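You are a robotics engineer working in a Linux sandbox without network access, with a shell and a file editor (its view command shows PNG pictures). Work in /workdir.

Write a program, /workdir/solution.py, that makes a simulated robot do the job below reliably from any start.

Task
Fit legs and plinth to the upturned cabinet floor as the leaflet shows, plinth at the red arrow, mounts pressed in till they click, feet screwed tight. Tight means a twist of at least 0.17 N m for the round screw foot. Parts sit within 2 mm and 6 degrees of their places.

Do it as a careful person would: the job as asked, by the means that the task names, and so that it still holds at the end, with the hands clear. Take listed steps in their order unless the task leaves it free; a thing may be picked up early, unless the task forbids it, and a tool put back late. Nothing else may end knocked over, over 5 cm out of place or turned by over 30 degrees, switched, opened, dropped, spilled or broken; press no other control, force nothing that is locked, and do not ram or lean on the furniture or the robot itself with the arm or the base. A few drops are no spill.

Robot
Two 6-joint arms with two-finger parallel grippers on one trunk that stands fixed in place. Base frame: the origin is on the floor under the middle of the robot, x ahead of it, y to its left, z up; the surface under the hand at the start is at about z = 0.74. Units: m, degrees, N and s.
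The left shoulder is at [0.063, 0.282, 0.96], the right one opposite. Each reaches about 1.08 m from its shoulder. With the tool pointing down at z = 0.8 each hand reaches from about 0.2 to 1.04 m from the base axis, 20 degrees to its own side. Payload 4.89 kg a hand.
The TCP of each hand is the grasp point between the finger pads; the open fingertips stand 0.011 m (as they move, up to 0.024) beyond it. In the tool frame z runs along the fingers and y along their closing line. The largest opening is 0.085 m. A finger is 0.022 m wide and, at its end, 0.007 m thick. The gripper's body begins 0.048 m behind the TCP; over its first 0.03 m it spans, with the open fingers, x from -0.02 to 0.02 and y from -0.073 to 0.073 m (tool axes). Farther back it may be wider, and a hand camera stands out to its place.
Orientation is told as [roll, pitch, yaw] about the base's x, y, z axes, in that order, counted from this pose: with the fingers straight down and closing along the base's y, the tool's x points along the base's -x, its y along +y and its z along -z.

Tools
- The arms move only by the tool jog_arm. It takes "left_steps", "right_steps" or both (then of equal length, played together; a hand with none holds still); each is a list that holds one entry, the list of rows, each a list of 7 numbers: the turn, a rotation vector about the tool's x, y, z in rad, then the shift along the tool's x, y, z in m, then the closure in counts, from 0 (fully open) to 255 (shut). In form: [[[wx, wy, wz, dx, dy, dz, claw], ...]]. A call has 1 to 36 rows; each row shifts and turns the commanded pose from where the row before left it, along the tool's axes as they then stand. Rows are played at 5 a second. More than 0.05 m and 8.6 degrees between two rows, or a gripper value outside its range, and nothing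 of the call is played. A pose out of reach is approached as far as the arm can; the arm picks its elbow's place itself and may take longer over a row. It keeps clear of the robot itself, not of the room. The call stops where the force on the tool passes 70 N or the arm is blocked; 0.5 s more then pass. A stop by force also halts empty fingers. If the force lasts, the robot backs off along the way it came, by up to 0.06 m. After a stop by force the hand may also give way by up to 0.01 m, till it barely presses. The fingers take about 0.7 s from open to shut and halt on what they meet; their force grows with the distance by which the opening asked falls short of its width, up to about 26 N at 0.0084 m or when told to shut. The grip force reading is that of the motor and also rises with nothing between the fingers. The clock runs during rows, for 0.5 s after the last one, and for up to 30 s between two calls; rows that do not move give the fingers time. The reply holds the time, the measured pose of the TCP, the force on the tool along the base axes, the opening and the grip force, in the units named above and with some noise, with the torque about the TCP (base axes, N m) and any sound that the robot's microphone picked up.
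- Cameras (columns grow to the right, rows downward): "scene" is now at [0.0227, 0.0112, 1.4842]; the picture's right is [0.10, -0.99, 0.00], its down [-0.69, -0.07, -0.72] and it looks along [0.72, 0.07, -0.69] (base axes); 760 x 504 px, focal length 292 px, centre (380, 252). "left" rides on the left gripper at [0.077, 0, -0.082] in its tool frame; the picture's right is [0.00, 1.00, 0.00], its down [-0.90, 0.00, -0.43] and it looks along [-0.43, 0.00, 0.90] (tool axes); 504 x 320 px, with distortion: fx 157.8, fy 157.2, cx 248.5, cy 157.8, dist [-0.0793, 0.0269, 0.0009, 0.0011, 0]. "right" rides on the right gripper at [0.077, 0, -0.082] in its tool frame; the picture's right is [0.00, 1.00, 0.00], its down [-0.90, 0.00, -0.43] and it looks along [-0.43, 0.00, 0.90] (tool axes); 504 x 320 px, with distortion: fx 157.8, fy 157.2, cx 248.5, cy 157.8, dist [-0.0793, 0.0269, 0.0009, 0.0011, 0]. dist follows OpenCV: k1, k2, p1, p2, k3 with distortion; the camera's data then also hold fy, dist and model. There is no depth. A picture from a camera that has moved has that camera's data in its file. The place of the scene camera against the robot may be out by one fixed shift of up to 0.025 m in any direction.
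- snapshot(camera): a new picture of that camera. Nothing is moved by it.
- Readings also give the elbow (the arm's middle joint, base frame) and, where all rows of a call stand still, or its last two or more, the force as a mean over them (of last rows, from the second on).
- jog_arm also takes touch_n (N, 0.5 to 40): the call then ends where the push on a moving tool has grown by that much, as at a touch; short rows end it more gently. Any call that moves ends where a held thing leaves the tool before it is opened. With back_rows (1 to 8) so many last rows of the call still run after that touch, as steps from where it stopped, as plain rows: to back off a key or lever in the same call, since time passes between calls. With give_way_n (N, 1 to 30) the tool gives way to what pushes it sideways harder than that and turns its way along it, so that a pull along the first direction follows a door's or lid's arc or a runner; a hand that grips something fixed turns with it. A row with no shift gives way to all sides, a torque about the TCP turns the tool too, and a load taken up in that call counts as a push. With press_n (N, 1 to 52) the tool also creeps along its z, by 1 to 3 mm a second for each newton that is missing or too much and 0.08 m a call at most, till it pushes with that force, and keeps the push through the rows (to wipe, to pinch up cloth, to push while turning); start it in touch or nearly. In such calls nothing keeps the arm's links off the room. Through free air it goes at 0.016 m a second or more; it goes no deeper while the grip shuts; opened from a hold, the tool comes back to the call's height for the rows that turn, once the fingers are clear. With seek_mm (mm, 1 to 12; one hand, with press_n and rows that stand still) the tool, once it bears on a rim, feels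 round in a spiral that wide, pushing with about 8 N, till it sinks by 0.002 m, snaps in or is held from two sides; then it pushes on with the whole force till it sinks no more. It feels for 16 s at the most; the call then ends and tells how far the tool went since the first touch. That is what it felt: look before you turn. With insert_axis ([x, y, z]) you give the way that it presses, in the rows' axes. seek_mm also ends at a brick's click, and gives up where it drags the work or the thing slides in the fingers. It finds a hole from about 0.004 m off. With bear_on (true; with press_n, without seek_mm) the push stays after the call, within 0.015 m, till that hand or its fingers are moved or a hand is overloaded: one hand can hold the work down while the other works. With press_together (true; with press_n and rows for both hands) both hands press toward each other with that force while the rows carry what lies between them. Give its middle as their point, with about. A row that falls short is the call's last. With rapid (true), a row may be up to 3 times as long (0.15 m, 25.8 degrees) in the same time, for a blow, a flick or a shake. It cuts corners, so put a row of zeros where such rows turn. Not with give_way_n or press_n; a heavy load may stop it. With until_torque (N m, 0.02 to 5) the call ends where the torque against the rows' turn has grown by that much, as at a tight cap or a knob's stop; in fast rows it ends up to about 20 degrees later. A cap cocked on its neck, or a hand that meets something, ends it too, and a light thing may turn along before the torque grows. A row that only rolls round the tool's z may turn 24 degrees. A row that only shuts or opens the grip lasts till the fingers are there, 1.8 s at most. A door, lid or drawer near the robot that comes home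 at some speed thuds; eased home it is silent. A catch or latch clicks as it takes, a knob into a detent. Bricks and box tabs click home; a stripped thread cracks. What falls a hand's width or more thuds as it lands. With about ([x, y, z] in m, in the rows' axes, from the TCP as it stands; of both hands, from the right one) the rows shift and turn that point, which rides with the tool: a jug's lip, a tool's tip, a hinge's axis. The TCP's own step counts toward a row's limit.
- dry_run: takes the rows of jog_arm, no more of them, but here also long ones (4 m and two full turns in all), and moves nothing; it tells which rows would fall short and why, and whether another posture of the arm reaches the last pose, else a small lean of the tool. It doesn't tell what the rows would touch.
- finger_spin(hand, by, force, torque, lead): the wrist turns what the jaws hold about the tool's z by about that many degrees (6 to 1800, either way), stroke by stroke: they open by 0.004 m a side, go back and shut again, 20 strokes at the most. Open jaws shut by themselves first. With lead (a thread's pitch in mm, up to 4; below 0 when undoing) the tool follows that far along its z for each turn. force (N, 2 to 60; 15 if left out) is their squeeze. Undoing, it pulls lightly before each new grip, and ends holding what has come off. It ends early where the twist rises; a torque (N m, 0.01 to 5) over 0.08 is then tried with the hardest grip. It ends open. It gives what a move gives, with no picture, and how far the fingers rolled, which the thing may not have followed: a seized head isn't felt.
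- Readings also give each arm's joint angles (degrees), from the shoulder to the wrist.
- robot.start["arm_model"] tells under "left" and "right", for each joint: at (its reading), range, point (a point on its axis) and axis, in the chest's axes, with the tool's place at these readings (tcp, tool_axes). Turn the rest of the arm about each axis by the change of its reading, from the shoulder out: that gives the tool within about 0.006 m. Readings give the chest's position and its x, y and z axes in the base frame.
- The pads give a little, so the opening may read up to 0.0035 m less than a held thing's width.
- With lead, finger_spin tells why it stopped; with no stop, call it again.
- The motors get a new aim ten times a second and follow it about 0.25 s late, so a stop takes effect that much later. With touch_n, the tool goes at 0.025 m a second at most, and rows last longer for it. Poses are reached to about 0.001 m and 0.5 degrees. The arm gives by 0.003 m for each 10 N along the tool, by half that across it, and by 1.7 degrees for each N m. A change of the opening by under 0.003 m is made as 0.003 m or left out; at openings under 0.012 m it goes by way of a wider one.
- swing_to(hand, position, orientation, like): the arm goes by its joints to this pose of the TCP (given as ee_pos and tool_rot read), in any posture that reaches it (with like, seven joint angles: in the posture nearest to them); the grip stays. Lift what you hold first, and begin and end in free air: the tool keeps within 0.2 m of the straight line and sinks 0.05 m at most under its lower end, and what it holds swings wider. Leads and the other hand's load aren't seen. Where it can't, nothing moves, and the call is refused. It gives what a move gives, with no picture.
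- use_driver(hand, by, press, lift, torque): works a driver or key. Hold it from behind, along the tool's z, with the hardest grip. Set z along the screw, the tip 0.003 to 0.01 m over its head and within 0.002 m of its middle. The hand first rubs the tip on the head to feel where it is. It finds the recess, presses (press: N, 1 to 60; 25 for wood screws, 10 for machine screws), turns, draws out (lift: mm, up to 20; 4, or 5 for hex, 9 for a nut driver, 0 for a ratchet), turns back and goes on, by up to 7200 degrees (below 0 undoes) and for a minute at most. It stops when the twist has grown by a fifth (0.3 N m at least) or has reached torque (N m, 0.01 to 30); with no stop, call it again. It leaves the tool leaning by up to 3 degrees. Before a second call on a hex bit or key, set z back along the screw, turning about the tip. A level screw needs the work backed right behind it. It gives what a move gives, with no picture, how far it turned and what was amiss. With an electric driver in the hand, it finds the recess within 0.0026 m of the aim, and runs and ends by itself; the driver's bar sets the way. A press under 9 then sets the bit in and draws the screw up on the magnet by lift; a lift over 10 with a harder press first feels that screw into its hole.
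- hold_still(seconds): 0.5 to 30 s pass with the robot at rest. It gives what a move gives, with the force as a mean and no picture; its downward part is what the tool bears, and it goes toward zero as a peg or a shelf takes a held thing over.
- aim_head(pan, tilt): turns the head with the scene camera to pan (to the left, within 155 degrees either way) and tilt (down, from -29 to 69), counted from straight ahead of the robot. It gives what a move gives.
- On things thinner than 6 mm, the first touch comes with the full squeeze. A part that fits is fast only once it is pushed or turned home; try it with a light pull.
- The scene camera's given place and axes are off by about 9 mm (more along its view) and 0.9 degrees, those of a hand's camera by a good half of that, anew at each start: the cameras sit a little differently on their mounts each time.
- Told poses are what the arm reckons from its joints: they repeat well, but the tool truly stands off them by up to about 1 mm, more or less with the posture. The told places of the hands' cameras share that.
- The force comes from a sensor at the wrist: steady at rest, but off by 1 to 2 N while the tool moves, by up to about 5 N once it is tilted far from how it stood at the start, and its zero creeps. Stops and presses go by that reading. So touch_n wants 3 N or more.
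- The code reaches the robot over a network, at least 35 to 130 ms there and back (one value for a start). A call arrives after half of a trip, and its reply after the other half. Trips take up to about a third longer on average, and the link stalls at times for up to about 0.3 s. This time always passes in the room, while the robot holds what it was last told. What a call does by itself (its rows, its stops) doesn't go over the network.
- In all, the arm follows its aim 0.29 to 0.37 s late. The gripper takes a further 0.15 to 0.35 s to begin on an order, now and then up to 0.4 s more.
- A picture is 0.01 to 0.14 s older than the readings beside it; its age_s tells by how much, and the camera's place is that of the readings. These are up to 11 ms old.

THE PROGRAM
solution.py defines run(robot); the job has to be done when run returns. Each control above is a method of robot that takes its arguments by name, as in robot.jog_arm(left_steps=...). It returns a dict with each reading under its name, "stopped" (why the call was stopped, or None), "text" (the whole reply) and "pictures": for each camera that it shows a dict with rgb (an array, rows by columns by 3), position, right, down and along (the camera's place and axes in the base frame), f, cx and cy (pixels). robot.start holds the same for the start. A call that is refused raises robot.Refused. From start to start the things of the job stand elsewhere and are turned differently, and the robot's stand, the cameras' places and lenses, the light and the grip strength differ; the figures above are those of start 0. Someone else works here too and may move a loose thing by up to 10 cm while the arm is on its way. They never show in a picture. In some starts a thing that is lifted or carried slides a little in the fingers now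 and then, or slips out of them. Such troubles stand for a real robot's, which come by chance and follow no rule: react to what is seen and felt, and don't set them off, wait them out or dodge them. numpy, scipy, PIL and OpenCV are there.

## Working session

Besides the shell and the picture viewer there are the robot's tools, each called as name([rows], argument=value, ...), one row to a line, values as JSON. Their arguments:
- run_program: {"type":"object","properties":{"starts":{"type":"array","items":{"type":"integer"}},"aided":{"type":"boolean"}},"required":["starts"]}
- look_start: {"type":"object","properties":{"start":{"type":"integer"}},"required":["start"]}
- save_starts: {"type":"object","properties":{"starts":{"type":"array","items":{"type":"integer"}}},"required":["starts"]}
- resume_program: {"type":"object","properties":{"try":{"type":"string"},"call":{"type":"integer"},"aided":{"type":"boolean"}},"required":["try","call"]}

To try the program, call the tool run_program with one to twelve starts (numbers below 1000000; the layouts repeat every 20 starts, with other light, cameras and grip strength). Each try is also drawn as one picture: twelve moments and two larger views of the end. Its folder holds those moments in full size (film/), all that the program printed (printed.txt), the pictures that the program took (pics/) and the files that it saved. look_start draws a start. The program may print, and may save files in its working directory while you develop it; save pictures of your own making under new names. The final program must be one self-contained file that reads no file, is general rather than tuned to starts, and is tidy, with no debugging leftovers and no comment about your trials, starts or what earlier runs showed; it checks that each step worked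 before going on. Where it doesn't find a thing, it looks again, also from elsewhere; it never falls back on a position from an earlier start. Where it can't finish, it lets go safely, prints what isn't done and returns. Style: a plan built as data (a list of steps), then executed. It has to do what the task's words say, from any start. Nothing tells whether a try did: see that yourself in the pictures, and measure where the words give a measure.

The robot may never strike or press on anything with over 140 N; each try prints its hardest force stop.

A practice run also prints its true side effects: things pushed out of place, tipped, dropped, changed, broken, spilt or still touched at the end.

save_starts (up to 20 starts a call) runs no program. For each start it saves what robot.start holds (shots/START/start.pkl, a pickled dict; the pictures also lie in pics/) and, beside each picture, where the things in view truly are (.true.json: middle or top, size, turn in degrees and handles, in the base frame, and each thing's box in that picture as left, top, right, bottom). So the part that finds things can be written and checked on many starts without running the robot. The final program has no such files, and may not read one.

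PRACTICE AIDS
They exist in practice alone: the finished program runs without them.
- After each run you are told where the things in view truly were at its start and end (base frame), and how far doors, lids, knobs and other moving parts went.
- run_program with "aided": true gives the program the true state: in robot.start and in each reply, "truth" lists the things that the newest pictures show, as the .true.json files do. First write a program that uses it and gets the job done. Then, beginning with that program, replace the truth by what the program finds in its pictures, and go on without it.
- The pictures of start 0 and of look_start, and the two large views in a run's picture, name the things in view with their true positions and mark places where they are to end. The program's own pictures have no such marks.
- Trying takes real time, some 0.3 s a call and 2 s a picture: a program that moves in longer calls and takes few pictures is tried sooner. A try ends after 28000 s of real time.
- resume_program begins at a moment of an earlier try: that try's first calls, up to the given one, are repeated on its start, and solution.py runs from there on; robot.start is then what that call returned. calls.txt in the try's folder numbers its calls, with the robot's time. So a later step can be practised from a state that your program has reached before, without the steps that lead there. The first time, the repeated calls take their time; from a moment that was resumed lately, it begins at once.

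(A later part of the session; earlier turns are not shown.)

```bash
cd /workdir && cat dev/m2_vision.py dev/m3_find.py
```

```text
# ------------------------------------------------------------------ vision

def ramp(x, low, high):
    return np.clip((x - low) / (high - low), 0, 1)


def fingertip(gap):
    """How far the fingertips stand beyond the TCP at this opening."""
    return np.sqrt(0.0575 ** 2 - (gap / 2 - 0.0055) ** 2) - 0.033


class View:
    """One picture, its corrected camera, and the colour and edge maps drawn from it."""

    def __init__(self, picture, offset=np.zeros(6), white=np.ones(3), tool=None, gap=None):
        self.picture, self.white, self.tool, self.gap = picture, white, tool, gap
        self.told = np.eye(4)
        self.told[:3] = np.column_stack([picture[k] for k in ("right", "down", "along", "position")])
        self.focal = np.array([picture["f"], picture.get("fy", picture["f"])])
        self.centre = np.array([picture["cx"], picture["cy"]])
        self.dist = np.array(picture.get("dist", np.zeros(5)), float)
        self.size = np.array(picture["rgb"].shape[1::-1])
        self.correct(offset)

    def correct(self, offset):
        self.pose = self.told @ shift(*offset[:3]) @ twist(offset[3:])
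        self.eye = self.pose[:3, 3]

    def project(self, points):
        c = (points - self.eye) @ self.pose[:3, :3]
        depth = np.maximum(c[..., 2], 0.005)
        x, y = np.clip(c[..., 0] / depth, -4, 4), np.clip(c[..., 1] / depth, -4, 4)
        k1, k2, p1, p2, k3 = self.dist
        r = x * x + y * y
        bulge = np.maximum(1 + r * (k1 + r * (k2 + r * k3)), 0.6)
        bent = np.stack([x * bulge + 2 * p1 * x * y + p2 * (r + 2 * x * x),
                         y * bulge + 2 * p2 * x * y + p1 * (r + 2 * y * y)], -1)
        return bent * self.focal + self.centre

    def slopes(self, points):
        """Pixels of the points, and the pixels that each moves by per metre along the base axes."""
        pixels = self.project(points[..., None, :] + np.vstack([np.zeros(3), np.eye(3) * 1e-5]))
        return pixels[..., 0, :], (pixels[..., 1:, :] - pixels[..., :1, :]) / 1e-5

    def on_level(self, pixels, z):
        rays = cv2.undistortPoints(((pixels - self.centre) / self.focal)[:, None], np.eye(3), self.dist)[:, 0]
        rays = np.column_stack([rays, np.ones(len(rays))]) @ self.pose[:3, :3].T
        return self.eye + rays * (z - self.eye[2]) / rays[:, 2:]

    def index(self, pixels):
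        """Flat indices into the maps; pixels outside the picture fall on its blanked border."""
        u = np.clip(pixels + 0.5, 0, self.size - 1).astype(np.int32)
        return u[..., 1] * self.size[0] + u[..., 0]

    def free(self):
        """1 where the picture shows the room, 0 on its border and on the hand's own fingers."""
        mask = np.zeros(self.size[::-1], np.uint8)
        mask[2:-2, 2:-2] = 1
        if self.tool is not None:
            half, tip = self.gap / 2, fingertip(self.gap)
            blocks = [((-0.0115, 0.0115), (half, half + 0.008), (tip - 0.04, tip)),
                      ((-0.0125, 0.0125), (half, half + 0.013), (tip - 0.04, tip - 0.018)),
                      ((-0.02, 0.02), (half + 0.003, half + 0.034), (-0.06, tip - 0.036)),
                      ((-0.038, 0.038), (0, 0.075), (-0.075, -0.047))]
            for block, side in itertools.product(blocks, (1, -1)):
                corners = np.array(list(itertools.product(*block))) * (1, side, 1)
                pixels = np.clip(self.project(apply(self.tool, corners)), -3000, 3000).round().astype(np.int32)
                cv2.fillConvexPoly(mask, cv2.convexHull(pixels), 0)
            mask = cv2.erode(mask, np.ones((3, 3), np.uint8))
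        return mask.ravel()

    def colours(self):
        """Brightness and two colour differences, after white balance."""
        r, g, b = cv2.split(self.picture["rgb"] / self.white.astype(np.float32))
        return np.dstack([(r + g + b) / 3, 1.2 * (r - g), 1.2 * (b - g)])

    def tones(self):
        """For each tone, how well each pixel fits it (0 to 255)."""
        rgb = cv2.GaussianBlur(self.picture["rgb"] / self.white.astype(np.float32), (0, 0), 0.7).reshape(-1, 3)
        red, blue = np.log((rgb[:, ::2] + 18) / (rgb[:, 1:2] + 18)).T
        greenness, warmth, light = -(red + blue) / 2, red - blue, rgb.mean(1)
        bench = (greenness > 0.07) & (red < -0.06) & (self.free > 0)
        level, tint = (np.median(light[bench]), np.median(greenness[bench])) if bench.sum() > 1500 else (120, 0.15)
        light = light / np.clip(level, 80, 200)
        green = ramp(greenness, 0.35 * tint, 0.7 * tint) * ramp(-red, 0, 0.05)
        warm = ramp(warmth, 0.12, 0.3)
        plain = (1 - green) * (1 - warm)
        orange = ramp(red + 0.25 * np.minimum(light, 1), 0.5, 0.65)
        dark = (1 - ramp(light, 0.42, 0.7)) * np.maximum(plain, 1 - ramp(light, 0.12, 0.25))
        maps = [dark, plain * ramp(light, 0.15, 0.45) * (1 - ramp(light, 1.45, 1.7)), orange, green,
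                plain * ramp(light, 0.9, 1.15), warm * (1 - orange), 0.7 + 0 * light]
        return (np.array(maps) * 255).astype(np.uint8) * self.free

    def grain(self):
        """Edge strength (up to 1) with twice the edge normal's angle, as a complex number for each pixel."""
        smooth = cv2.GaussianBlur(self.colours, (0, 0), 0.8)
        dx, dy = cv2.Sobel(smooth, -1, 1, 0) / 8, cv2.Sobel(smooth, -1, 0, 1) / 8
        tensor = np.dstack([(dx * dx - dy * dy).sum(2), 2 * (dx * dy).sum(2)])
        tensor /= norm(tensor, axis=2, keepdims=True) + 16
        return cv2.GaussianBlur(tensor, (0, 0), 0.8).view(np.complex64).ravel() * self.free

    def shows(self, shape, pose):
        """The share of a shape's outer points that falls in the free part of this picture."""
        return self.free[self.index(self.project(apply(pose, shape.skin[::8])))].mean()


class Part:
    """A thing on the bench: its shape, its pose, and how well that matched the pictures."""

    def __init__(self, shape, pose, score=0.0):
        self.shape, self.pose, self.score = shape, pose, score

    @property
    def middle(self):
        return apply(self.pose, self.shape.middle)

    @property
    def bounds(self):
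        corners = apply(self.pose, self.shape.corners)
        return corners.min(0), corners.max(0)

    def distance(self, points):
        return self.shape.distance((points - self.pose[:3, 3]) @ self.pose[:3, :3])


def visible(shape, pose, view, others):
    """The shape's aspect in a view, less what the fingers and the other parts hide."""
    edges, outline, skin = shape.aspect(apply(inv(pose), view.eye))
    points = apply(pose, np.vstack([shape.points[edges], shape.skin[skin]]))
    keep = view.free[view.index(view.project(points))] > 0
    middle = apply(pose, shape.middle)
    sight = unit(view.eye - middle)
    for other in others:
        offset = other.middle - middle
        if norm(offset - sight * max(offset @ sight, 0)) < shape.radius + other.shape.radius:
            back = inv(other.pose)
            keep &= ~other.shape.blocking(apply(back, points), apply(back, view.eye))[0]
    return edges[keep[:len(edges)]], outline[keep[:len(edges)]], skin[keep[len(edges):]]


def edge_normals(shape, edges, rotation, slopes):
    """Picture normals of the edge samples, pointing outward on the outline."""
    along = ((shape.tangents[edges] @ rotation)[..., None] * slopes).sum(-2)
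    normals = unit(along[..., ::-1] * (-1, 1))
    outward = (((shape.n1 + shape.n2)[edges] @ rotation)[..., None] * slopes).sum(-2)
    return normals * np.where((normals * outward).sum(-1, keepdims=True) < 0, -1, 1)


def find_edges(view, pixels, normals, tones, reach):
    """The best edge within reach pixels along each normal: its offset and how much to trust it.

    Where a tone is given (not SHINY), the edge should have that tone on its inner side.
    """
    steps = np.arange(-reach - 1.5, reach + 1.6, 0.5)
    lines = pixels[:, None] + normals[:, None] * steps[:, None]
    profile = sum(cv2.remap(view.colours, (lines + k * normals[:, None, ::-1] * (-1, 1)).astype(np.float32), None,
                            cv2.INTER_CUBIC if reach <= 2 else cv2.INTER_LINEAR) for k in (-1, 0, 1)) / 3
    rise = norm(profile[:, 4:] - profile[:, :-4], axis=2)
    before, peak, after = rise[:, :-2], rise[:, 1:-1], rise[:, 2:]
    index = view.index(lines)
    member = view.tones[tones[:, None], index] / 255
    fitting = np.where((tones == SHINY)[:, None], 1, 0.3 + 0.7 * member[:, :-6] * (1 - 0.6 * member[:, 6:]))
    worth = ((peak >= before) & (peak > after)) * peak / (peak + 12) * fitting * view.free[index[:, 6:]]
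    best = np.arange(len(pixels)), (worth * np.exp(-(steps[3:-3] / reach) ** 2)).argmax(1)
    fine = 0.25 * (before - after)[best] / np.minimum((before - 2 * peak + after)[best], -1e-6)
    return steps[3:-3][best[1]] + np.clip(fine, -0.5, 0.5), worth[best] * peak[best] / (peak[best] + 15)


def refine(shape, pose, views, others=(), reaches=(4, 3, 3, 2, 2, 1.5, 1), slack=(9, 9, 9, 20, 20, 20), axes=None):
    """Pulls a pose onto the edges in the views; slack (mm, degrees) is how far it may be off along the axes."""
    axes = np.eye(3) if axes is None else axes[:3, :3]
    spread = np.r_[np.array(slack[:3]) * MM, np.radians(slack[3:])]
    first = Part(shape, pose)
    for count, reach in enumerate(reaches):
        if count % 2 == 0:
            aspects = [visible(shape, pose, view, others) for view in views]
        middle, rows = apply(pose, shape.middle), []
        for view, (edges, outline, _) in zip(views, aspects):
            if len(edges) > 8:
                points = apply(pose, shape.points[edges])
                pixels, slopes = view.slopes(points)
                normals = edge_normals(shape, edges, pose[:3, :3].T, slopes)
                push = (slopes * normals[:, None]).sum(2)
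                found = find_edges(view, pixels, normals, np.where(outline, shape.edge_tones[edges], SHINY), reach)
                rows.append(np.column_stack([push @ axes, np.cross(points - middle, push) @ axes, *found]))
        if not rows:
            break
        rows = np.vstack(rows)
        J, offsets, trust = rows[:, :6] * spread, rows[:, 6], rows[:, 7]
        drift = np.r_[(middle - first.middle) @ axes, rotvec_of(pose @ inv(first.pose)) @ axes] / spread
        step = np.zeros(6)
        for _ in range(4):
            weights = trust / (1 + ((offsets - J @ step) / (0.35 * reach)) ** 2) / max(reach - 1, 1)
            step = np.linalg.solve((J.T * weights) @ J + np.eye(6), J.T @ (weights * offsets) - drift)
        step *= spread
        pose = shift(*(middle + axes @ step[:3])) @ twist(axes @ step[3:]) @ shift(*-middle) @ pose
    return pose


def match(shape, pose, views, others=()):
    """How well a pose fits the views, from 0 to 1: edges in place, the right tone inside, another tone outside."""
    sums, counts = np.zeros(4), np.full(4, 5.0)
    for view in views:
        edges, outline, skin = visible(shape, pose, view, others)
        if len(edges) > 8:
            pixels, slopes = view.slopes(apply(pose, shape.points[edges]))
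            normals = edge_normals(shape, edges, pose[:3, :3].T, slopes)
            offsets, trust = find_edges(view, pixels, normals, np.full(len(edges), SHINY), 2)
            aligned = (view.grain[view.index(pixels)] * (normals @ (1, -1j)) ** 2).real
            hits = np.exp(-(offsets / 0.9) ** 2) * ramp(trust, 0.03, 0.3) * ramp(aligned, -0.1, 0.15)
            tones, spots = shape.skin_tones[skin], view.index(view.project(apply(pose, shape.skin[skin])))
            outside = view.tones[shape.edge_tones[edges], view.index(pixels + 2.5 * normals)][outline] / 255
            brackets = view.tones[DARK:GREY + 1, spots[tones == DARK]].max(0) / 255
            terms = hits, view.tones[tones, spots] / 255, 1 - outside, brackets - 0.4
            sums += [t.sum() for t in terms]
            counts += [len(t) for t in terms]
    edge, inside, outside, brackets = sums / counts
    return edge * (0.2 + 0.8 * inside) * (0.85 + 0.8 * brackets if shape is PLINTH else 0.6 + 0.4 * outside)


def guesses(shape, spot, views, turns=None, spread=12 * MM, levels=(0, 9 * MM, 20 * MM), count=4):
    """The best few of many rough poses near a spot: each way of resting, at every heading, on each level."""
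    if turns is None:
        turns = [turn("z", yaw) @ rest for rest in shape.rests
                 for yaw in np.arange(0, 360 / shape.symmetry if abs(rest[2, 2]) > 0.99 else 360, 15)]
    R = np.array(turns)[:, :3, :3].transpose(0, 2, 1)
    origins = np.column_stack([spot[:2] - (shape.middle @ R)[:, :2], TABLE_Z - (shape.corners @ R)[..., 2].min(1)])
    steps = np.linspace(-spread, spread, 7)
    moves = np.array(list(itertools.product(steps, steps, levels)))
    scores = np.zeros((len(R), len(moves)))
    for view in views:
        eyes = (R @ (view.eye - origins)[..., None])[..., 0]
        edges, outline, skin = map(np.array, zip(*map(shape.rough_aspect, eyes)))
        slopes = view.slopes(np.r_[spot[:2], TABLE_Z + 0.025])[1]
        offsets = np.round(moves @ slopes).astype(np.int32) @ np.array([1, view.size[0]], np.int32)

        def lookup(maps, points, nudge=0.0, layer=0):
            index = view.index(view.project(points @ R + origins[:, None]) + nudge) + layer * len(view.free)
            return maps.take(index.astype(np.int32)[..., None] + offsets, mode="clip")

        phases = (edge_normals(shape, edges, R, slopes) @ (1, -1j)).astype(np.complex64) ** 2
        scores += (phases[:, None] @ lookup(view.grain, shape.points[edges]))[:, 0].real / edges.shape[1]
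        scores += lookup(view.tones, shape.skin[skin], 0, shape.skin_tones[skin]).mean(1, np.float32) * 0.5 / 255
        nudge = 3 * edge_normals(shape, outline, R, slopes)
        scores -= lookup(view.tones, shape.points[outline], nudge, shape.tone).mean(1, np.float32) * 0.2 / 255
    poses = []
    for k in np.argsort(-scores.max(1))[:30]:
        pose = placed(turns[k], origins[k] + moves[scores[k].argmax()])
        if len(poses) < count and all(apart(pose, twin)[1] > 20 for p in poses for twin in shape.alike(p)):
            poses.append(pose)
    return poses


def twins(shape, pose):
    """This pose and the ones that are easily mistaken for it."""
    flip = {PLINTH: turn("z", 180), VENT: shift(z=38 * MM) @ turn("x", 180), LEG: shift(z=41 * MM) @ turn("x", 180)}
    return [pose, pose @ flip[shape]] if shape in flip else [pose]


def best_views(views, point, count):
    """The nearest views that show the surroundings of a point."""
    around = point + np.vstack([np.eye(3), -np.eye(3)]) * 0.02
    showing = [v for v in views if v.free[v.index(v.project(around))].sum() >= 5]
    return sorted(showing, key=lambda v: norm(v.eye - point))[:count]


def best_fit(shape, poses, views, others=()):
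    """The part that comes of refining the most promising of several rough poses."""
    poses = [refine(shape, pose, views, others, (4, 3, 2, 2)) for pose in poses]
    pose = max(poses, key=lambda p: match(shape, p, views, others))
    pose = refine(shape, pose, views, others, (2, 2, 1.5, 1))
    return Part(shape, pose, match(shape, pose, views, others))


def plan_grid(centre, half_x, half_y, z, pitch):
    x, y = np.meshgrid(np.arange(-half_x, half_x, pitch), np.arange(-half_y, half_y, pitch), indexing="ij")
    return np.dstack([x + centre[0], y + centre[1], np.full_like(x, z)])


def peaks(scores, width, least):
    """Indices of the local maxima above least, best first."""
    found = np.argwhere((scores == ndimage.maximum_filter(scores, width)) & (scores > least))
    return sorted(map(tuple, found), key=lambda k: -scores[k])


def blobs(views, tone, centre, reach):
    """Spots within reach (x, y) of centre where the views agree on a small lump of this tone."""
    grids = np.array([plan_grid(centre, *reach, TABLE_Z + h * MM, 5 * MM) for h in (17, 30, 43, 65)])
    votes, voters = np.zeros((2, *grids.shape[:3]), np.float32)
    for view in views:
        index = view.index(view.project(grids))
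        weight = view.free[index] * ramp(norm(grids - view.eye, axis=-1), 0.6, 0.35)
        votes += weight * view.tones[tone][index] / 255
        voters += weight
    share = (votes / (voters + 0.3)) ** 2
    lumps = (ndimage.gaussian_filter(share, (0, 2, 2)) - ndimage.gaussian_filter(share, (0, 7, 7))).max(0)
    return [grids[1][k] for k in peaks(lumps, 7, 0.05)]


def outline_guesses(shape, views, centre, reach, count=3):
    """Rough poses of a long shape: where the rim of its top matches the edges that the views agree on."""
    found = []
    for rest, level in itertools.product(shape.rests, (0, 9 * MM, 20 * MM)):
        points, tangents = apply(rest, shape.points), shape.tangents @ rest[:3, :3].T
        low, high = points[:, 2].min(), points[:, 2].max()
        rim = (points[:, 2] > high - 3 * MM) & (np.abs(tangents[:, 2]) < 0.3)
        grid = plan_grid(centre, *reach, TABLE_Z + level + high - low, 4 * MM)
        votes, voters = np.zeros(grid.shape[:2], np.complex64), 0.5
        for view in views:
            pixels = view.project(grid)
            index = view.index(pixels)
            across, along = (np.gradient(pixels, axis=k) @ (1, 1j) for k in (0, 1))
            grain = view.grain[index]
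            normal = np.exp(-0.5j * np.angle(grain))
            weight = view.free[index] * ramp(norm(grid - view.eye, axis=-1), 0.6, 0.35)
            votes += weight * np.abs(grain) * np.exp(2j * np.angle((normal * across).real + 1j * (normal * along).real))
            voters += weight
        spectrum = np.fft.fft2((votes / voters).astype(np.complex64))
        for yaw in range(0, 360 if shape.symmetry == 1 or abs(rest[2, 2]) < 0.5 else 180, 4):
            spin = np.exp(1j * np.radians(yaw))
            cells = points[rim, :2] @ (1, 1j) * spin / (4 * MM)
            stencil = np.zeros(grid.shape[:2], np.complex64)
            np.add.at(stencil, (cells.real.round().astype(int), cells.imag.round().astype(int)),
                      -(tangents[rim, :2] @ (1, 1j) * spin) ** 2 / rim.sum())
            scores = np.fft.ifft2(spectrum * np.fft.fft2(stencil).conj()).real
            k = np.unravel_index(scores.argmax(), scores.shape)
            found.append((scores[k], placed(turn("z", yaw) @ rest, grid[k] - UP * high)))
    poses = []
    for _, pose in sorted(found, key=lambda f: -f[0]):
        if len(poses) < count and all(apart(pose, p)[0] > 0.02 or apart(pose, p)[1] > 15 for p in poses):
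            poses.append(pose)
    return poses



def find_floor(view):
    """The floor's rough pose in a wide picture, and how well it matched: a white square with a red arrow."""
    grid = plan_grid((0.85, 0), 0.5, 0.6, FLOOR_Z, 4 * MM)
    plan = cv2.remap(view.picture["rgb"], view.project(grid).astype(np.float32), None, cv2.INTER_LINEAR).astype(np.float32)
    bright = np.percentile(plan.min(2), 98)
    white, red = ramp(plan.min(2) / bright, 0.7, 0.85), ramp((plan[..., 0] - plan[..., 1]) / bright, 0.15, 0.35)
    stencil, found = plan_grid((0, 0), 0.226, 0.226, 0, 4 * MM), []
    for yaw in range(0, 360, 3):
        x, y, _ = np.moveaxis(apply(turn("z", -yaw), stencil), 2, 0)
        out = np.maximum(abs(x), abs(y))
        inside, around, arrow = (np.float32(m / m.sum()) for m in (
            (out > 0.11) & (out < 0.138), (out > 0.143) & (out < 0.16), np.hypot(x, y + 0.095) < 0.02))
        scores = cv2.filter2D(white, -1, inside - around) + 2 * np.minimum(cv2.filter2D(red, -1, arrow), 0.2)
        k = np.unravel_index(scores.argmax(), scores.shape)
        found.append((scores[k], placed(turn("z", yaw), grid[k])))
    return max(found, key=lambda f: f[0])


def dots(view):
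    """Pixels of the small dark dots on light ground."""
    grey = view.picture["rgb"].astype(np.float32).mean(2)
    free = view.free.reshape(grey.shape)
    ground = cv2.morphologyEx(grey, cv2.MORPH_CLOSE, np.ones((19, 19), np.uint8))
    depth = (ground - grey) / np.maximum(ground, 1)
    labels, _ = ndimage.label((depth > 0.3) & (ground > 110))
    found = []
    for k, window in enumerate(ndimage.find_objects(labels), 1):
        window = tuple(slice(max(s.start - 3, 0), s.stop + 3) for s in window)
        dot = labels[window] == k
        if dot.sum() > 4 and max(dot.shape) < 25 and free[window].all() and depth[window].max() > 0.4:
            weights = np.clip(depth[window] - 0.08, 0, 0.4) * ndimage.binary_dilation(dot, np.ones((3, 3)))
            found.append(np.add(ndimage.center_of_mass(weights), [s.start for s in window])[::-1])
    return np.reshape(found, (-1, 2))


def hole_sightings(view, floor, reach):
    """Pairs (hole, pixel) of the floor's holes in a view; the floor may lie that far from the pose given."""
    pixels = dots(view)
    if len(pixels) == 0:
        return []
    best, pairs = 0, []
    for yaw, rise in itertools.product(np.linspace(-90, 90, 9) * reach, np.linspace(-0.25, 0.25, 9) * reach):
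        offsets = (apply(turn("z", yaw) @ inv(floor), view.on_level(pixels, floor[2, 3] + rise))[:, None] - HOLES)[..., :2]
        for offset in offsets[norm(offsets, axis=2) < reach]:
            misses = norm(offsets - offset, axis=2)
            score = np.maximum(1 - misses.min(0) / (9 * MM), 0).sum() - 0.5 * norm(offset) / reach
            if score > best:
                best, pairs = score, [(k, pixels[misses[:, k].argmin()]) for k in np.flatnonzero(misses.min(0) < 7 * MM)]
    return pairs


def calibrate(views, floor):
    """Finds a hand camera's offset and the floor's pose from the holes in several views of that camera.

    Returns the offset, the pose and the number of sightings that agree with them.
    """
    sightings = [(view, *map(np.array, zip(*pairs))) for view in views
                 if len(pairs := hole_sightings(view, floor, 0.08)) >= 4]
    spread = np.r_[5 * MM, 5 * MM, 9 * MM, [0.01] * 3, 0.1, 0.1, 1 * MM, 0.2]

    def floor_of(x):
        return floor @ shift(*(x * spread)[6:9]) @ twist(UP * x[9] * spread[9])

    def misses(x):
        for view in views:
            view.correct((x * spread)[:6])
        return np.concatenate([np.zeros(0)] + [(view.project(apply(floor_of(x), HOLES[holes])) - pixels).ravel()
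                                               for view, holes, pixels in sightings])

    x = np.zeros(10)
    for tolerance in (100, 30, 8, 3, 1, 0.5, 0.4, 0.4):
        now = misses(x)
        J = np.column_stack([(misses(x + 1e-4 * e) - now) / 1e-4 for e in np.eye(10)])
        weights = 25 / (1 + (now / tolerance) ** 2)
        x -= np.linalg.solve((J.T * weights) @ J + np.eye(10), J.T @ (weights * now) + x)
    return (x * spread)[:6], floor_of(x), (norm(misses(x).reshape(-1, 2), axis=1) < 0.7).sum()


def white_of(views, floor):
    """A camera's colour cast, from the pixels of the white floor that are not burnt out."""
    points = apply(floor, plan_grid((0, 0), 0.13, 0.13, 0, 6 * MM).reshape(-1, 3))
    colours = []
    for view in views:
        index = view.index(view.project(points))
        smooth = cv2.blur(view.picture["rgb"], (3, 3)).reshape(-1, 3)
        colours.append(smooth[index[view.free[index] > 0]].astype(float))
    colours = np.vstack(colours)
    usable = colours[(colours.max(1) < 247) & (colours.min(1) > 0.75 * np.median(colours.min(1)))]
    return np.median(usable / usable.mean(1, keepdims=True), 0) if len(usable) > 50 else np.ones(3)


def slide(shape, pose, views, reach, yaws):
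    """The pose within reach on the same level, and turned by one of the yaws, whose edges fit the views best."""
    steps = np.arange(-reach, reach + MM, 3 * MM)
    moves = np.array(list(itertools.product(steps, steps, [0])))
    middle = apply(pose, shape.middle)
    poses = [shift(*middle) @ turn("z", yaw) @ shift(*-middle) @ pose for yaw in yaws]
    scores = np.zeros((len(poses), len(moves)))
    for view in views:
        edges = visible(shape, pose, view, ())[0]
        edges = edges[::len(edges) // 120 + 1]
        for score, turned in zip(scores, poses):
            pixels, slopes = view.slopes(apply(turned, shape.points[edges]))
            phases = (edge_normals(shape, edges, turned[:3, :3].T, slopes) @ (1, -1j)) ** 2
            score += (phases @ view.grain[view.index(pixels[:, None] + moves @ slopes)]).real
    best = np.unravel_index(scores.argmax(), scores.shape)
    return shift(*moves[best[1]]) @ poses[best[0]]


def find_board(shape, views, pose, reach):
    """Finds a tray or the leaflet within reach of a pose, by its tone lying just inside its rim and not outside."""
    board, step = shape.solids[0], reach / 8
    rim = np.array([p for p in itertools.product(*[np.linspace(-1, 1, 9) if h > 0.05 else [0] for h in board.half])
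                    if np.abs(p).max() == 1])
    probes = apply(board.frame, np.array([rim * (board.half - step), rim * (board.half + step)]))
    moves = np.array(list(itertools.product(np.arange(-8, 9) * step, np.arange(-8, 9) * step, [0])))
    poses = [pose @ turn("z", yaw) for yaw in range(-18, 19, 3)]
    points = np.array([apply(p, probes) for p in poses])[:, None] + moves[:, None, None]
    scores = 0
    for view in views:
        index = view.index(view.project(points))
        tone = view.tones[shape.tone][index].astype(np.float32)
        scores += ((tone[:, :, 0] - tone[:, :, 1]) * view.free[index].all(2)).mean(2)
    best = np.unravel_index(scores.argmax(), scores.shape)
    pose = slide(shape, shift(*moves[best[1]]) @ poses[best[0]], views, 0.042, np.linspace(-4, 4, 7))
    pose = refine(shape, pose, views, (), (3, 2, 2, 1.5), (4, 4, 1, 0.2, 0.2, 1.5))
    return Part(shape, pose, match(shape, pose, views))


def clash(a, b):
    """Whether two parts would have to share the same room."""
    distance = norm(a.middle - b.middle)
    if distance > a.shape.radius + b.shape.radius or a.shape in TRAYS or b.shape in TRAYS:
        return False
    return distance < 18 * MM or min(p.distance(apply(q.pose, q.shape.skin)).min() for p, q in ((a, b), (b, a))) < -6 * MM


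def likely_parts(shapes, views, centre, reach, known):
    """Everything within reach (x, y) of centre that looks like one of the shapes and is not a known part."""
    found = []
    for shape in {PLINTH, VENT} & set(shapes):
        for pose in outline_guesses(shape, views, centre, reach, 5):
            found.append(best_fit(shape, twins(shape, pose), best_views(views, pose[:3, 3], 6), known))
    for tone, count in ((DARK, 14), (GREY, 8), (ORANGE, 3)):
        small = [s for s in shapes if s.tone == tone and s is not VENT]
        spots = [s for s in blobs(views, tone, centre, reach) if all(p.distance(s) > 6 * MM for p in known)] if small else []
        for spot, shape in itertools.product(spots[:count], small):
            near = best_views(views, spot, 4)
            if len(near) > 1:
                found.append(best_fit(shape, guesses(shape, spot, near, spread=18 * MM, count=3), near, known))
    return found


def sift(candidates, wanted, known):
    """The best candidates that clash neither with the known parts nor with each other; wanted lists their shapes."""
    wanted, chosen = list(wanted), []
    for part in sorted(candidates, key=lambda p: -p.score * (1.8 if p.shape is VENT else 1)):
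        low = apply(part.pose, part.shape.corners)[:, 2].min()
        if (part.shape in wanted and part.score > 0.24 and TABLE_Z - 6 * MM < low < FLOOR_Z + 15 * MM
                and not any(clash(part, other) for other in known + chosen)):
            wanted.remove(part.shape)
            chosen.append(part)
    return chosen
```

```bash
cd /workdir && cat dev/m4_arm.py dev/m5_bench.py dev/m6_grasps.py
```

```text
# -------------------------------------------------------------------- arms

OPEN = 0.085
EMPTY = 0.007
CAMERA = np.array([0.077, 0, -0.082])
DOWN = np.diag([-1.0, 1, -1, 1])


@functools.lru_cache(None)
def hand_balls(gap):
    """Balls (x, y, z, radius) in the tool frame that fill the fingers, the gripper and its camera."""
    half, tip = gap / 2 / MM, fingertip(gap) / MM
    finger = [(x, half + 3.5, tip - z, 3.5) for x in (-7.8, -2.6, 2.6, 7.8) for z in (3.2, 8, 13, 18)]
    finger += [(x, half + 6.5, tip - z, 6.5) for x in (-5.5, 5.5) for z in (24, 32)]
    finger += [(x, half + 15, tip - 44, 13) for x in (-4, 4)]
    finger += [(x, (half + 15) * (1 - f) + 45 * f, (tip - 44) * (1 - f) - 80 * f, 16) for x in (-4, 4) for f in (0.4, 0.9)]
    finger += [(-7, 18, -63, 15), (7, 18, -63, 15), (0, 22, -95, 32), (88, 12, -102, 23), (-45, 12, -98, 19), (-45, 12, -122, 19)]
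    balls = np.vstack([finger, np.multiply(finger, (1, -1, 1, 1)), [
        (0, 0, -68, 20), (0, 0, -100, 39), (0, 0, -135, 42), (0, 0, -175, 45),
        (58, 0, -120, 18)]])
    return balls * MM


class Balls:
    """An obstacle made of balls."""

    def __init__(self, middles, radii):
        self.middles, self.radii = middles, radii
        self.bounds = (middles - radii[:, None]).min(0), (middles + radii[:, None]).max(0)

    def distance(self, points):
        return (cdist(points, self.middles) - self.radii).min(1)


def rotations(axis, angles):
    return Rotation.from_rotvec(np.outer(angles, axis)).as_matrix()


def swing(axis, a, b):
    """The angles about an axis from directions a to directions b."""
    return np.arctan2(np.cross(a, b) @ axis, (a * b).sum(-1) - (a @ axis) * (b @ axis))


class Arm:
    """One arm: its kinematics, its readings, its plain moves and its camera."""

    def __init__(self, robot, side):
        self.robot, self.side, self.sign = robot, side, 1 if side == "left" else -1
        model, chest, joints = robot.start["arm_model"][side], robot.start["chest position"], [0, 1, 3, 4, 5, 6]
        self.at, self.limits = np.radians(model["at"])[joints], np.radians(model["range"])[joints]
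        self.limits += np.radians([(5, -5), (5, -5), (8, -12), (8, -8), (200, -20), (4, -4)])
        self.points, self.axes = np.add(model["point"], chest)[joints], unit(np.array(model["axis"])[joints])
        self.rest = np.eye(4)
        self.rest[:3, :3] = Rotation.from_matrix(np.transpose(model["tool_axes"])).as_matrix()
        self.rest[:3, 3] = np.add(model["tcp"], chest)
        self.hand_length = (self.rest[:3, 3] - self.points[4]) @ self.rest[:3, 2]
        self.offset, self.white, self.bias = np.zeros(6), np.ones(3), np.eye(4)
        self.claw, self.heard = 0, ""
        self.part = self.grip = None
        self.read(robot.start)
        self.aim = self.pose

    def forward(self, q):
        """Tool poses for rows of joint angles, with the places of the joints."""
        R, t, joints = np.eye(3)[None], np.zeros((len(q), 3)), []
        for point, axis, angles in zip(self.points, self.axes, (q - self.at).T):
            joints.append(R @ point + t)
            R = R @ rotations(axis, angles)
            t = joints[-1] - R @ point
        tools = np.tile(np.eye(4), (len(q), 1, 1))
        tools[:, :3, :3], tools[:, :3, 3] = R, t
        return tools @ self.rest, np.stack(joints, 1)

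    def inverse(self, tools):
        """Joint angles for tool poses, in the posture of the start, and which of the poses are within reach."""
        P, A, (x0, _, z0, tcp) = self.points, self.axes, self.rest[:3].T

        def undo(axis, angles, *vectors):
            return [(rotations(axis, -angles) @ v[..., None])[..., 0] for v in vectors]

        def flat(v):
            return v - np.multiply.outer(v @ A[1], A[1])

        wrist0 = tcp - self.hand_length * z0
        x, z, wrist = tools[:, :3, 0], tools[:, :3, 2], tools[:, :3, 3] - self.hand_length * tools[:, :3, 2] - P[0]
        aside = (wrist0 - P[0]) @ A[1]
        ahead = np.sqrt(np.maximum(norm(wrist[:, :2], axis=1) ** 2 - aside ** 2, 0))
        pan = swing(A[0], np.outer(ahead, unit(flat(wrist0 - P[0]) * (1, 1, 0))) + aside * A[1], wrist)
        x, z, wrist = undo(A[0], pan, x, z, wrist)
        link = unit(np.cross(A[1], z)) * np.sign(np.cross(A[1], z0) @ A[4])
        span = flat(wrist + P[0] - (wrist0 - P[4]) @ A[4] * link - P[1])
        upper, fore = flat(P[2] - P[1]), flat(P[3] - P[2])
        cosine = ((span ** 2).sum(1) - upper @ upper - fore @ fore) / (2 * norm(upper) * norm(fore))
        elbow = np.sign(swing(A[1], upper, fore)) * np.arccos(np.clip(cosine, -1, 1)) - swing(A[1], upper, fore)
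        lift = swing(A[1], upper + rotations(A[1], elbow) @ fore, span)
        pitch = swing(A[1], A[4], link)
        x, z = undo(A[1], pitch, x, z)
        yaw = swing(A[4], z0, z)
        roll = swing(A[5], x0, *undo(A[4], yaw, x))
        q = self.at + np.column_stack([pan, lift, elbow * (A[2] @ A[1]), (pitch - lift - elbow) * (A[3] @ A[1]), yaw, roll])
        middle = self.limits.mean(1)
        q = (q - middle + np.pi) % (2 * np.pi) + middle - np.pi
        return q, ((q > self.limits[:, 0]) & (q < self.limits[:, 1])).all(1)

    def reaches(self, tool):
        return self.inverse(tool[None])[1][0]

    def balls(self, q, gaps, loaded=False):
        """For rows of joint angles: the middles of balls that fill the hand, wrist and forearm, and their radii.

        With loaded, points on the part that the hand holds come along.
        """
        tools, joints = self.forward(q)
        hand = np.array([hand_balls(round(gap, 3)) for gap in np.broadcast_to(gaps, len(q))])
        if loaded and self.part:
            load = apply(self.grip, self.part.shape.points[::len(self.part.shape.points) // 90 + 1])
            hand = np.concatenate([hand, np.tile(np.pad(load, ((0, 0), (0, 1))), (len(q), 1, 1))], 1)
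        wrist = tools[:, :3, 3] - self.hand_length * tools[:, :3, 2]
        links = [a + (b - a) * f for a, b, fractions in (
            (wrist, joints[:, 4], (0, 0.5, 1, 1.15)), (joints[:, 4], joints[:, 3], (0.4, 0.8, 1.1)),
            (joints[:, 3], joints[:, 2], (0.15, 0.3, 0.45, 0.6))) for f in fractions]
        middles = hand[..., :3] @ tools[:, :3, :3].transpose(0, 2, 1) + tools[:, None, :3, 3]
        return np.concatenate([middles, np.stack(links, 1)], 1), np.r_[hand[0, :, 3], np.full(len(links), 0.058)]

    def body(self):
        """The arm as it stands, with what it holds."""
        middles, radii = self.balls(self.inverse(self.pose[None])[0], self.gap, True)
        return Balls(middles[0], radii)

    def read(self, reply):
        def value(name):
            return np.array(reply[f"{self.side}_{name}"], float)

        self.pose = placed(twist(Rotation.from_euler("xyz", value("tool_rot"), True).as_rotvec()) @ DOWN, value("ee_pos"))
        self.force, self.torque, self.gap = value("contact_force"), value("torque"), float(value("finger_gap"))
        self.heard += str(reply.get("heard", ""))
        return reply

    def play(self, poses, **options):
        """Moves the tool through poses that lie a row apart; returns why it was stopped, if it was."""
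        steps = [inv(a) @ b for a, b in zip([self.aim, *poses], poses)]
        rows = [[*map(float, rotvec_of(step)), *map(float, step[:3, 3]), self.claw] for step in steps]
        for first in range(0, len(rows), 36):
            reply = self.read(self.robot.jog_arm(**{f"{self.side}_steps": [rows[first:first + 36]]}, **options))
            self.aim = self.pose if reply["stopped"] else poses[min(first + 36, len(rows)) - 1]
            if self.part and self.gap < EMPTY:
                raise Trouble(f"the {self.part.shape.name} slipped out of the fingers")
            if reply["stopped"]:
                return reply["stopped"]
        return None

    def line(self, goal, stride=0.02, **options):
        """Moves the tool straight to a pose, by at most stride in a row."""
        distance, degrees = apart(self.aim, goal)
        count = int(max(distance / stride, degrees / 5)) + 1
        return self.play([between(self.aim, goal, (k + 1) / count) for k in range(count)], **options)

    def push(self, way, force, stride=5 * MM):
        """Shifts the tool until it meets that force; returns how far it fell short."""
        start = self.aim
        if not self.line(shift(*way) @ start, stride, touch_n=force):
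            return 0.0
        gone = (self.pose - start)[:3, 3] @ unit(way)
        self.aim = shift(*unit(way) * gone) @ start
        return norm(way) - gone

    def trim(self, goal):
        """Brings the tool exactly to a pose close by, in free air."""
        for _ in range(4):
            distance, degrees = apart(self.pose, goal)
            if distance < 0.3 * MM and degrees < 0.3:
                break
            if apart(self.pose, self.aim)[0] > 0.01 or self.line(goal @ inv(self.pose) @ self.aim, 0.012):
                raise Trouble("the arm did not get to its place")

    def twist(self, axis):
        """The torque on the tool about the upright line through that point."""
        return (self.torque + np.cross(self.pose[:3, 3] - axis, self.force))[2]

    def settle(self, seconds=0.5):
        self.read(self.robot.hold_still(seconds=seconds))

    def fingers(self, gap):
        """Opens the fingers to about that gap, letting go, or shuts them for a gap of 0."""
        self.claw, self.part = int(np.interp(gap, (0, OPEN), (255, 0))), None
        self.play([self.aim])

    def look(self):
        self.settle()
        picture = self.robot.snapshot(camera=self.side)["pictures"][self.side]
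        return View(picture, self.offset, self.white, self.pose, self.gap)


# ------------------------------------------------------------------- bench

SAFE_Z = TABLE_Z + 0.115
STANDOFF = 0.055
SIGHT = np.array([-0.14, 0, 0.99])
DETOURS = [(0, 0), (0.03, 0.006), (0.06, 0.015), (0.1, 0.03), (0.14, 0.05), (0.12, 0.15), (0.24, 0.2)]


class Bench:
    """What is known to stand on the bench, and the ways that the arms can take among it."""

    def __init__(self, arms, floor):
        self.arms, self.floor = arms, Part(FLOOR, floor)
        self.boards = [Part(LEAFLET, shift(floor[0, 3] + 0.17, floor[1, 3], TABLE_Z))]
        self.loose, self.fitted = [], []

    def things(self, but=None):
        return [p for p in (self.floor, *self.boards, *self.loose, *self.fitted) if p is not but]

    def other(self, arm):
        return next(a for a in self.arms if a is not arm)

    def move_floor(self, pose):
        move = pose @ inv(self.floor.pose)
        for part in (self.floor, *self.fitted):
            part.pose = move @ part.pose

    def clearance(self, middles, radii, obstacles):
        """For each row of balls, its least gap to the table and the obstacles; 0.03 stands for plenty."""
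        radii = np.broadcast_to(radii, middles.shape[:2])
        gaps = np.minimum(middles[..., 2] - TABLE_Z, 0.72 - abs(middles[..., 1] - self.floor.pose[1, 3])) - radii
        for obstacle in obstacles:
            low, high = obstacle.bounds
            near = np.maximum(low - middles, middles - high).max(2) - radii < 0.03
            if near.any():
                gaps[near] = np.minimum(gaps[near], obstacle.distance(middles[near]) - radii[near])
        return np.minimum(gaps.min(1), 0.03)

    def effort(self, arm, tools, gaps, rise=0.0, but=None):
        """What it costs to work at each of these tool poses, coming in along the fingers or down from rise above.

        Leaning and scant room cost; a pose that cannot be had costs infinity.
        """
        lean = np.degrees(np.arccos(np.clip(-tools[:, 2, 2], -1, 1)))
        gaps, room = np.broadcast_to(gaps, len(tools)), np.where(lean < 66, 0.03, -1)
        stations = [tools, backed(tools, STANDOFF / 3), backed(tools, STANDOFF)]
        stations += [lifted(tools, rise / 2), lifted(tools, rise)] if rise else []
        for station in stations:
            live = np.flatnonzero(room > -MM)
            if len(live):
                q, reached = arm.inverse(station[live])
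                room[live[~reached]], live = -1, live[reached]
            if len(live):
                room[live] = np.minimum(room[live], self.clearance(*arm.balls(q[reached], gaps[live]), self.things(but)))
        return np.where(room > -MM, (lean / 30) ** 2 + (np.maximum(4 - room / MM, 0) / 2.2) ** 2, np.inf)

    def route(self, arm, goal):
        """Tool poses, a row apart, that lead to the goal clear of everything; they cross the bench above SAFE_Z."""
        def via(tool, up, inward):
            return shift(*(UP * up + unit((arm.points[0] - tool[:3, 3]) * (1, 1, 0)) * inward)) @ tool

        obstacles, stride = [*self.things(), self.other(arm).body()], 0.03 if arm.part else 0.045
        for first, second in sorted(itertools.product(DETOURS, DETOURS), key=lambda d: np.sum(d)):
            corners, reached = arm.inverse(np.array([arm.aim, via(arm.aim, *first), via(goal, *second), goal]))
            if not (reached[3] and (reached[1] or not any(first)) and reached[2]):
                continue
            fine = np.vstack([np.linspace(a, b, 60) for a, b in zip(corners, corners[1:])])
            tools = arm.forward(fine)[0]
            steps = np.array([apart(a, b) for a, b in zip(tools, tools[1:])])
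            rows = np.r_[0, np.cumsum((steps / (stride, 7.5)).max(1) + 1e-9)]
            marks = np.linspace(0, rows[-1], 3 * int(rows[-1] + 1) + 1)
            q = np.column_stack([np.interp(marks, rows, angles) for angles in fine.T])
            tools, (middles, radii) = arm.forward(q)[0], arm.balls(q, arm.gap, True)
            room, low = self.clearance(middles, radii, obstacles), (middles[..., 2] - radii).min(1)
            away = np.array([tools[:, :3, 3] - tools[k, :3, 3] for k in (0, -1)])
            needed = np.minimum((room[[0, -1], None] - 2 * MM + 0.05 * norm(away, axis=2)).min(0), 0.016)
            if (room >= needed).all() and (low[norm(away[..., :2], axis=2).min(0) > 0.03] > SAFE_Z).all():
                return list(tools[3::3]), low[3::3]
        return None

    def travel(self, arm, goal):
        """Takes the tool to a pose; the last of the way down among the parts is felt out."""
        found = self.route(arm, goal)
        if not found:
            raise Trouble("no free way for the arm")
        poses, low = found
        high = max((k + 1 for k, z in enumerate(low) if z > SAFE_Z - 0.02), default=0)
        stopped = arm.play(poses[:high]) or arm.play(poses[high:], touch_n=9)
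        if stopped or apart(arm.pose, goal)[0] > 0.01:
            raise Trouble(f"the arm did not get through: {stopped}")

    def park(self, arm):
        home = shift(0.45, 0.5 * arm.sign, 1.05) @ DOWN
        if apart(arm.aim, home)[0] > 0.02:
            self.travel(arm, home)

    def engage(self, arm):
        """Makes room for an arm."""
        self.park(self.other(arm))

    def look_at(self, arm, point, yaw, pitch, distance):
        """A list with the view of a point from about that side, empty if the hand cannot get there."""
        for lean, more in itertools.product(range(0, 45, 5), (0, 0.04)):
            tool = turn("y", -lean) @ turn("z", yaw * arm.sign) @ turn("y", pitch) @ DOWN
            tool = placed(tool, point - tool[:3, :3] @ (CAMERA + SIGHT * (distance + more)))
            q, reached = arm.inverse(np.array([tool, shift(0.01) @ tool]))
            if (reached.all() and tool[2, 3] > SAFE_Z + 0.015
                    and self.clearance(*arm.balls(q[:1], arm.gap), self.things())[0] > 0.02 and self.route(arm, tool)):
                self.travel(arm, tool)
                return [arm.look()]
        return []


# ------------------------------------------------------------------ grasps

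SPARE = 0.011
PITCHES = [*range(-180, 180, 15), -22, -7, 7, 22]
X, Y, Z = np.eye(3)


class Grasps:
    """The ways to hold a shape: tool poses in its frame, with the width held and a cost for a poor hold.

    A pinch gives the middle between the pads, their closing line, the width, how far the fingertips may reach
    past the middle (all in mm) and a cost; the hand may come from any side about the closing line.
    """

    def __init__(self, shape, pinches):
        rows = []
        for middle, closing, width, depths, cost in pinches:
            along = Y if abs(closing[2]) > 0.5 else -Z
            frame = np.eye(4)
            frame[:3] = np.column_stack([np.cross(closing, along), closing, along, np.multiply(middle, MM)])
            for pitch, depth in itertools.product(PITCHES, depths):
                tool = frame @ turn("y", pitch) @ shift(z=depth * MM - fingertip(width * MM))
                shut, wide = hand_balls(width * MM + 2 * MM), hand_balls(width * MM + SPARE)
                balls = np.vstack([shut, wide, wide - (0, 0, 0.015, 0), wide - (0, 0, 0.03, 0)])
                if (shape.distance(apply(tool, balls[:, :3])) - balls[:, 3]).min() > 0.9 * MM:
                    rows.append((tool, width * MM, cost + 0.06 * (max(depths) - depth)))
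        self.tools, self.widths, self.costs = map(np.array, zip(*rows))


GRASPS = {shape: Grasps(shape, pinches) for shape, pinches in {
    MOUNT: [*[((0, 0, z), turn("z", yaw)[:3, 0], 42.8, (5, 9), cost + abs(yaw) / 300)
              for z, cost in ((15, 0), (19, 0.4)) for yaw in (-60, -30, 0, 30, 60)],
            ((0, 0, 2), X, 55.6, (9,), 0.8), ((0, 0, 2), Y, 45.8, (9,), 0.8)],
    LEG: [((0, 0, 48), X, 27.8, (6, 11, 16, 22), 0), ((0, 0, 36), X, 27.8, (6, 10), 0.3),
          ((0, 0, 11), X, 33.4, (7, 12), 0.5), ((0, 0, -12), X, 24, (6, 10), 0.8)],
    CATCH: [*[((0, 0, 8), s * X, 38.6, (1, 5), 0) for s in (1, -1)],
            *[((0, -10, 8), s * Y, 58.7, (1, 5), 0.6) for s in (1, -1)]],
    FOOT: [((0, 0, 6), X, 50.8, (3, 7, 12), 0), ((0, 0, -15), X, 17.2, (6, 10), 0.5)],
    PLINTH: [((0, 0, 42), s * Y, 16, (8, 14), 0) for s in (1, -1)],
    VENT: [*[((x, 0, 30), Y, 21.8, (6, 11, 16), abs(x) / 50) for x in (-30, 0, 30)],
           *[((x, 0, 19), s * Z, 50, (4, 8), 0.5) for x in (-42, -20, 0, 20, 42) for s in (1, -1)]],
}.items()}

Options = collections.namedtuple("Options", "costs tools gaps")


def best_of(costs, tools, gaps):
    """For each grasp (last axis of costs), the cheapest of its variants."""
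    best = costs.argmin(0), np.arange(costs.shape[1])
    return Options(costs[best], tools[best], np.broadcast_to(gaps, costs.shape)[best])


def pick_options(bench, arm, part):
    """For each grasp, the best way to take the part by it; the hand leans sideways only where it has to."""
    grasps, found = GRASPS[part.shape], []
    level = np.array(part.shape.alike(part.pose)[::2 if part.shape is FOOT else 1])[:, None] @ grasps.tools
    for lean in (0, 5, -5, 10, -10, 16, -16):
        tools = level @ shift(z=0.015) @ turn("x", lean) @ shift(z=-0.015)
        gaps = np.broadcast_to(np.minimum(grasps.widths + SPARE + abs(lean) * 0.6 * MM, OPEN), tools.shape[:2])
        costs = bench.effort(arm, tools.reshape(-1, 4, 4), gaps.ravel(), 0.04, part).reshape(gaps.shape)
        found.append((costs + abs(lean) / 5 + np.abs(tools[..., 0, 0] + 1) * 0.03, tools, gaps))
        if lean <= 0 and min(f[0].min() for f in found) < 2.5:
            break
    return best_of(*map(np.concatenate, zip(*found)))


def strokes(arm, tools, costs):
    """For tool poses in steps of 10 degrees round a foot (first axis): how far the hand can screw on from each."""
    q = arm.inverse(tools.reshape(-1, 4, 4))[0].reshape(*costs.shape, 6)
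    free = np.isfinite(costs) & np.roll(np.isfinite(costs), 1, 0) & (np.abs(q - np.roll(q, 1, 0)).max(-1) < 0.5)
    return 10 * np.array([np.roll(free[::-1], k + 1, 0).argmin(0) for k in range(len(free))])


def place_options(bench, arm, shape, seat, rise, grasps, widths):
    """For each grasp, the best way to bring a part down on its seat by it; a foot wants room for long strokes."""
    tools = np.array(shape.alike(seat))[:, None] @ grasps
    gaps = np.broadcast_to(np.minimum(widths + SPARE, OPEN), tools.shape[:2])
    costs = bench.effort(arm, tools.reshape(-1, 4, 4), gaps.ravel(), rise).reshape(gaps.shape)
    if shape is FOOT:
        lengths = strokes(arm, tools, costs)
        costs = np.where(lengths >= 40, costs + 150 / (lengths + 1), np.inf)
    return best_of(costs + np.abs(tools[..., 0, 0] + 1) * 0.03, tools, gaps)


def hands_room(first, second):
    """The gap between two hands, each given as (tool pose, width held), as either opens and draws back."""
    def hand(tool, width, moving):
        wide = hand_balls(round(min(width + SPARE, OPEN), 3))
        balls = np.vstack([wide - (0, 0, back, 0) for back in (0, 0.015, 0.035)]) if moving else hand_balls(round(width, 3))
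        return Balls(apply(tool, balls[:, :3]), balls[:, 3])

    pairs = ((hand(*first, True), hand(*second, False)), (hand(*second, True), hand(*first, False)))
    return min((still.distance(moving.middles) - moving.radii).min() for moving, still in pairs)


def meeting(bench, giver, given, taker, taken):
    """A pose in which one hand can take a part from the other, or None; the holds are (tool pose, width)."""
    a, b = given[0][:3, 2], taken[0][:3, 2]
    across = unit(a - b)
    down = unit(np.cross(np.cross(across, a + b + 0.01 * given[0][:3, 0]), across))
    level = np.eye(4)
    level[:3, :3] = np.cross(across, down) * giver.sign, -across * giver.sign, -down
    turns = [turn("z", yaw) @ turn("x", roll) @ turn("y", spin) @ level
             for yaw, roll, spin in itertools.product((-25, 0, 25), (-20, 0, 20), range(-180, 180, 20))]
    x, y = bench.floor.pose[:2, 3]
    spots = [shift(x + dx, y / 2, SAFE_Z + dz) for dx, dz in itertools.product((-0.07, 0), (0.03, 0.07, 0.12))]
    poses = (np.array(spots)[:, None] @ turns).reshape(-1, 4, 4)
    costs = 12 * poses[:, 2, 3]
    for arm, (tool, _) in ((giver, given), (taker, taken)):
        costs += (poses @ tool)[:, 2, 2] + sum(np.where(arm.inverse(backed(poses @ tool, back))[1], 0, np.inf)
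                                               for back in (-0.01, STANDOFF + 0.01))
    for k in np.argsort(costs)[:min(np.isfinite(costs).sum(), 25)]:
        bodies = [arm.balls(arm.inverse(np.array([backed(poses[k] @ tool, back) for back in (0, STANDOFF)]))[0], width)
                  for arm, (tool, width) in ((giver, given), (taker, taken))]
        wrists = [Balls(middles[0, -11:], radii[-11:]) for middles, radii in bodies]
        if all(bench.clearance(*body, [*bench.things(), wrist]).min() > 0.02 for body, wrist in zip(bodies, wrists[::-1])):
            return poses[k]
    return None


def passing(bench, shape, giver, holds, hold_costs, taker, take_costs):
    """The cheapest way to pass a part on: (which of the giver's holds, the taker's grasp, the part's pose) or None."""
    grasps = GRASPS[shape]
    costs = np.add.outer(hold_costs, take_costs + grasps.costs)
    for k in np.argsort(costs, axis=None)[:min(np.isfinite(costs).sum(), 2500)]:
        i, j = np.unravel_index(k, costs.shape)
        taken = grasps.tools[j], grasps.widths[j]
        if angle(holds[i][0][:3, 2], taken[0][:3, 2]) > 55 and hands_room(holds[i], taken) > 3.5 * MM:
            pose = meeting(bench, giver, holds[i], taker, taken)
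            if pose is not None:
                return i, j, pose
    return None
```

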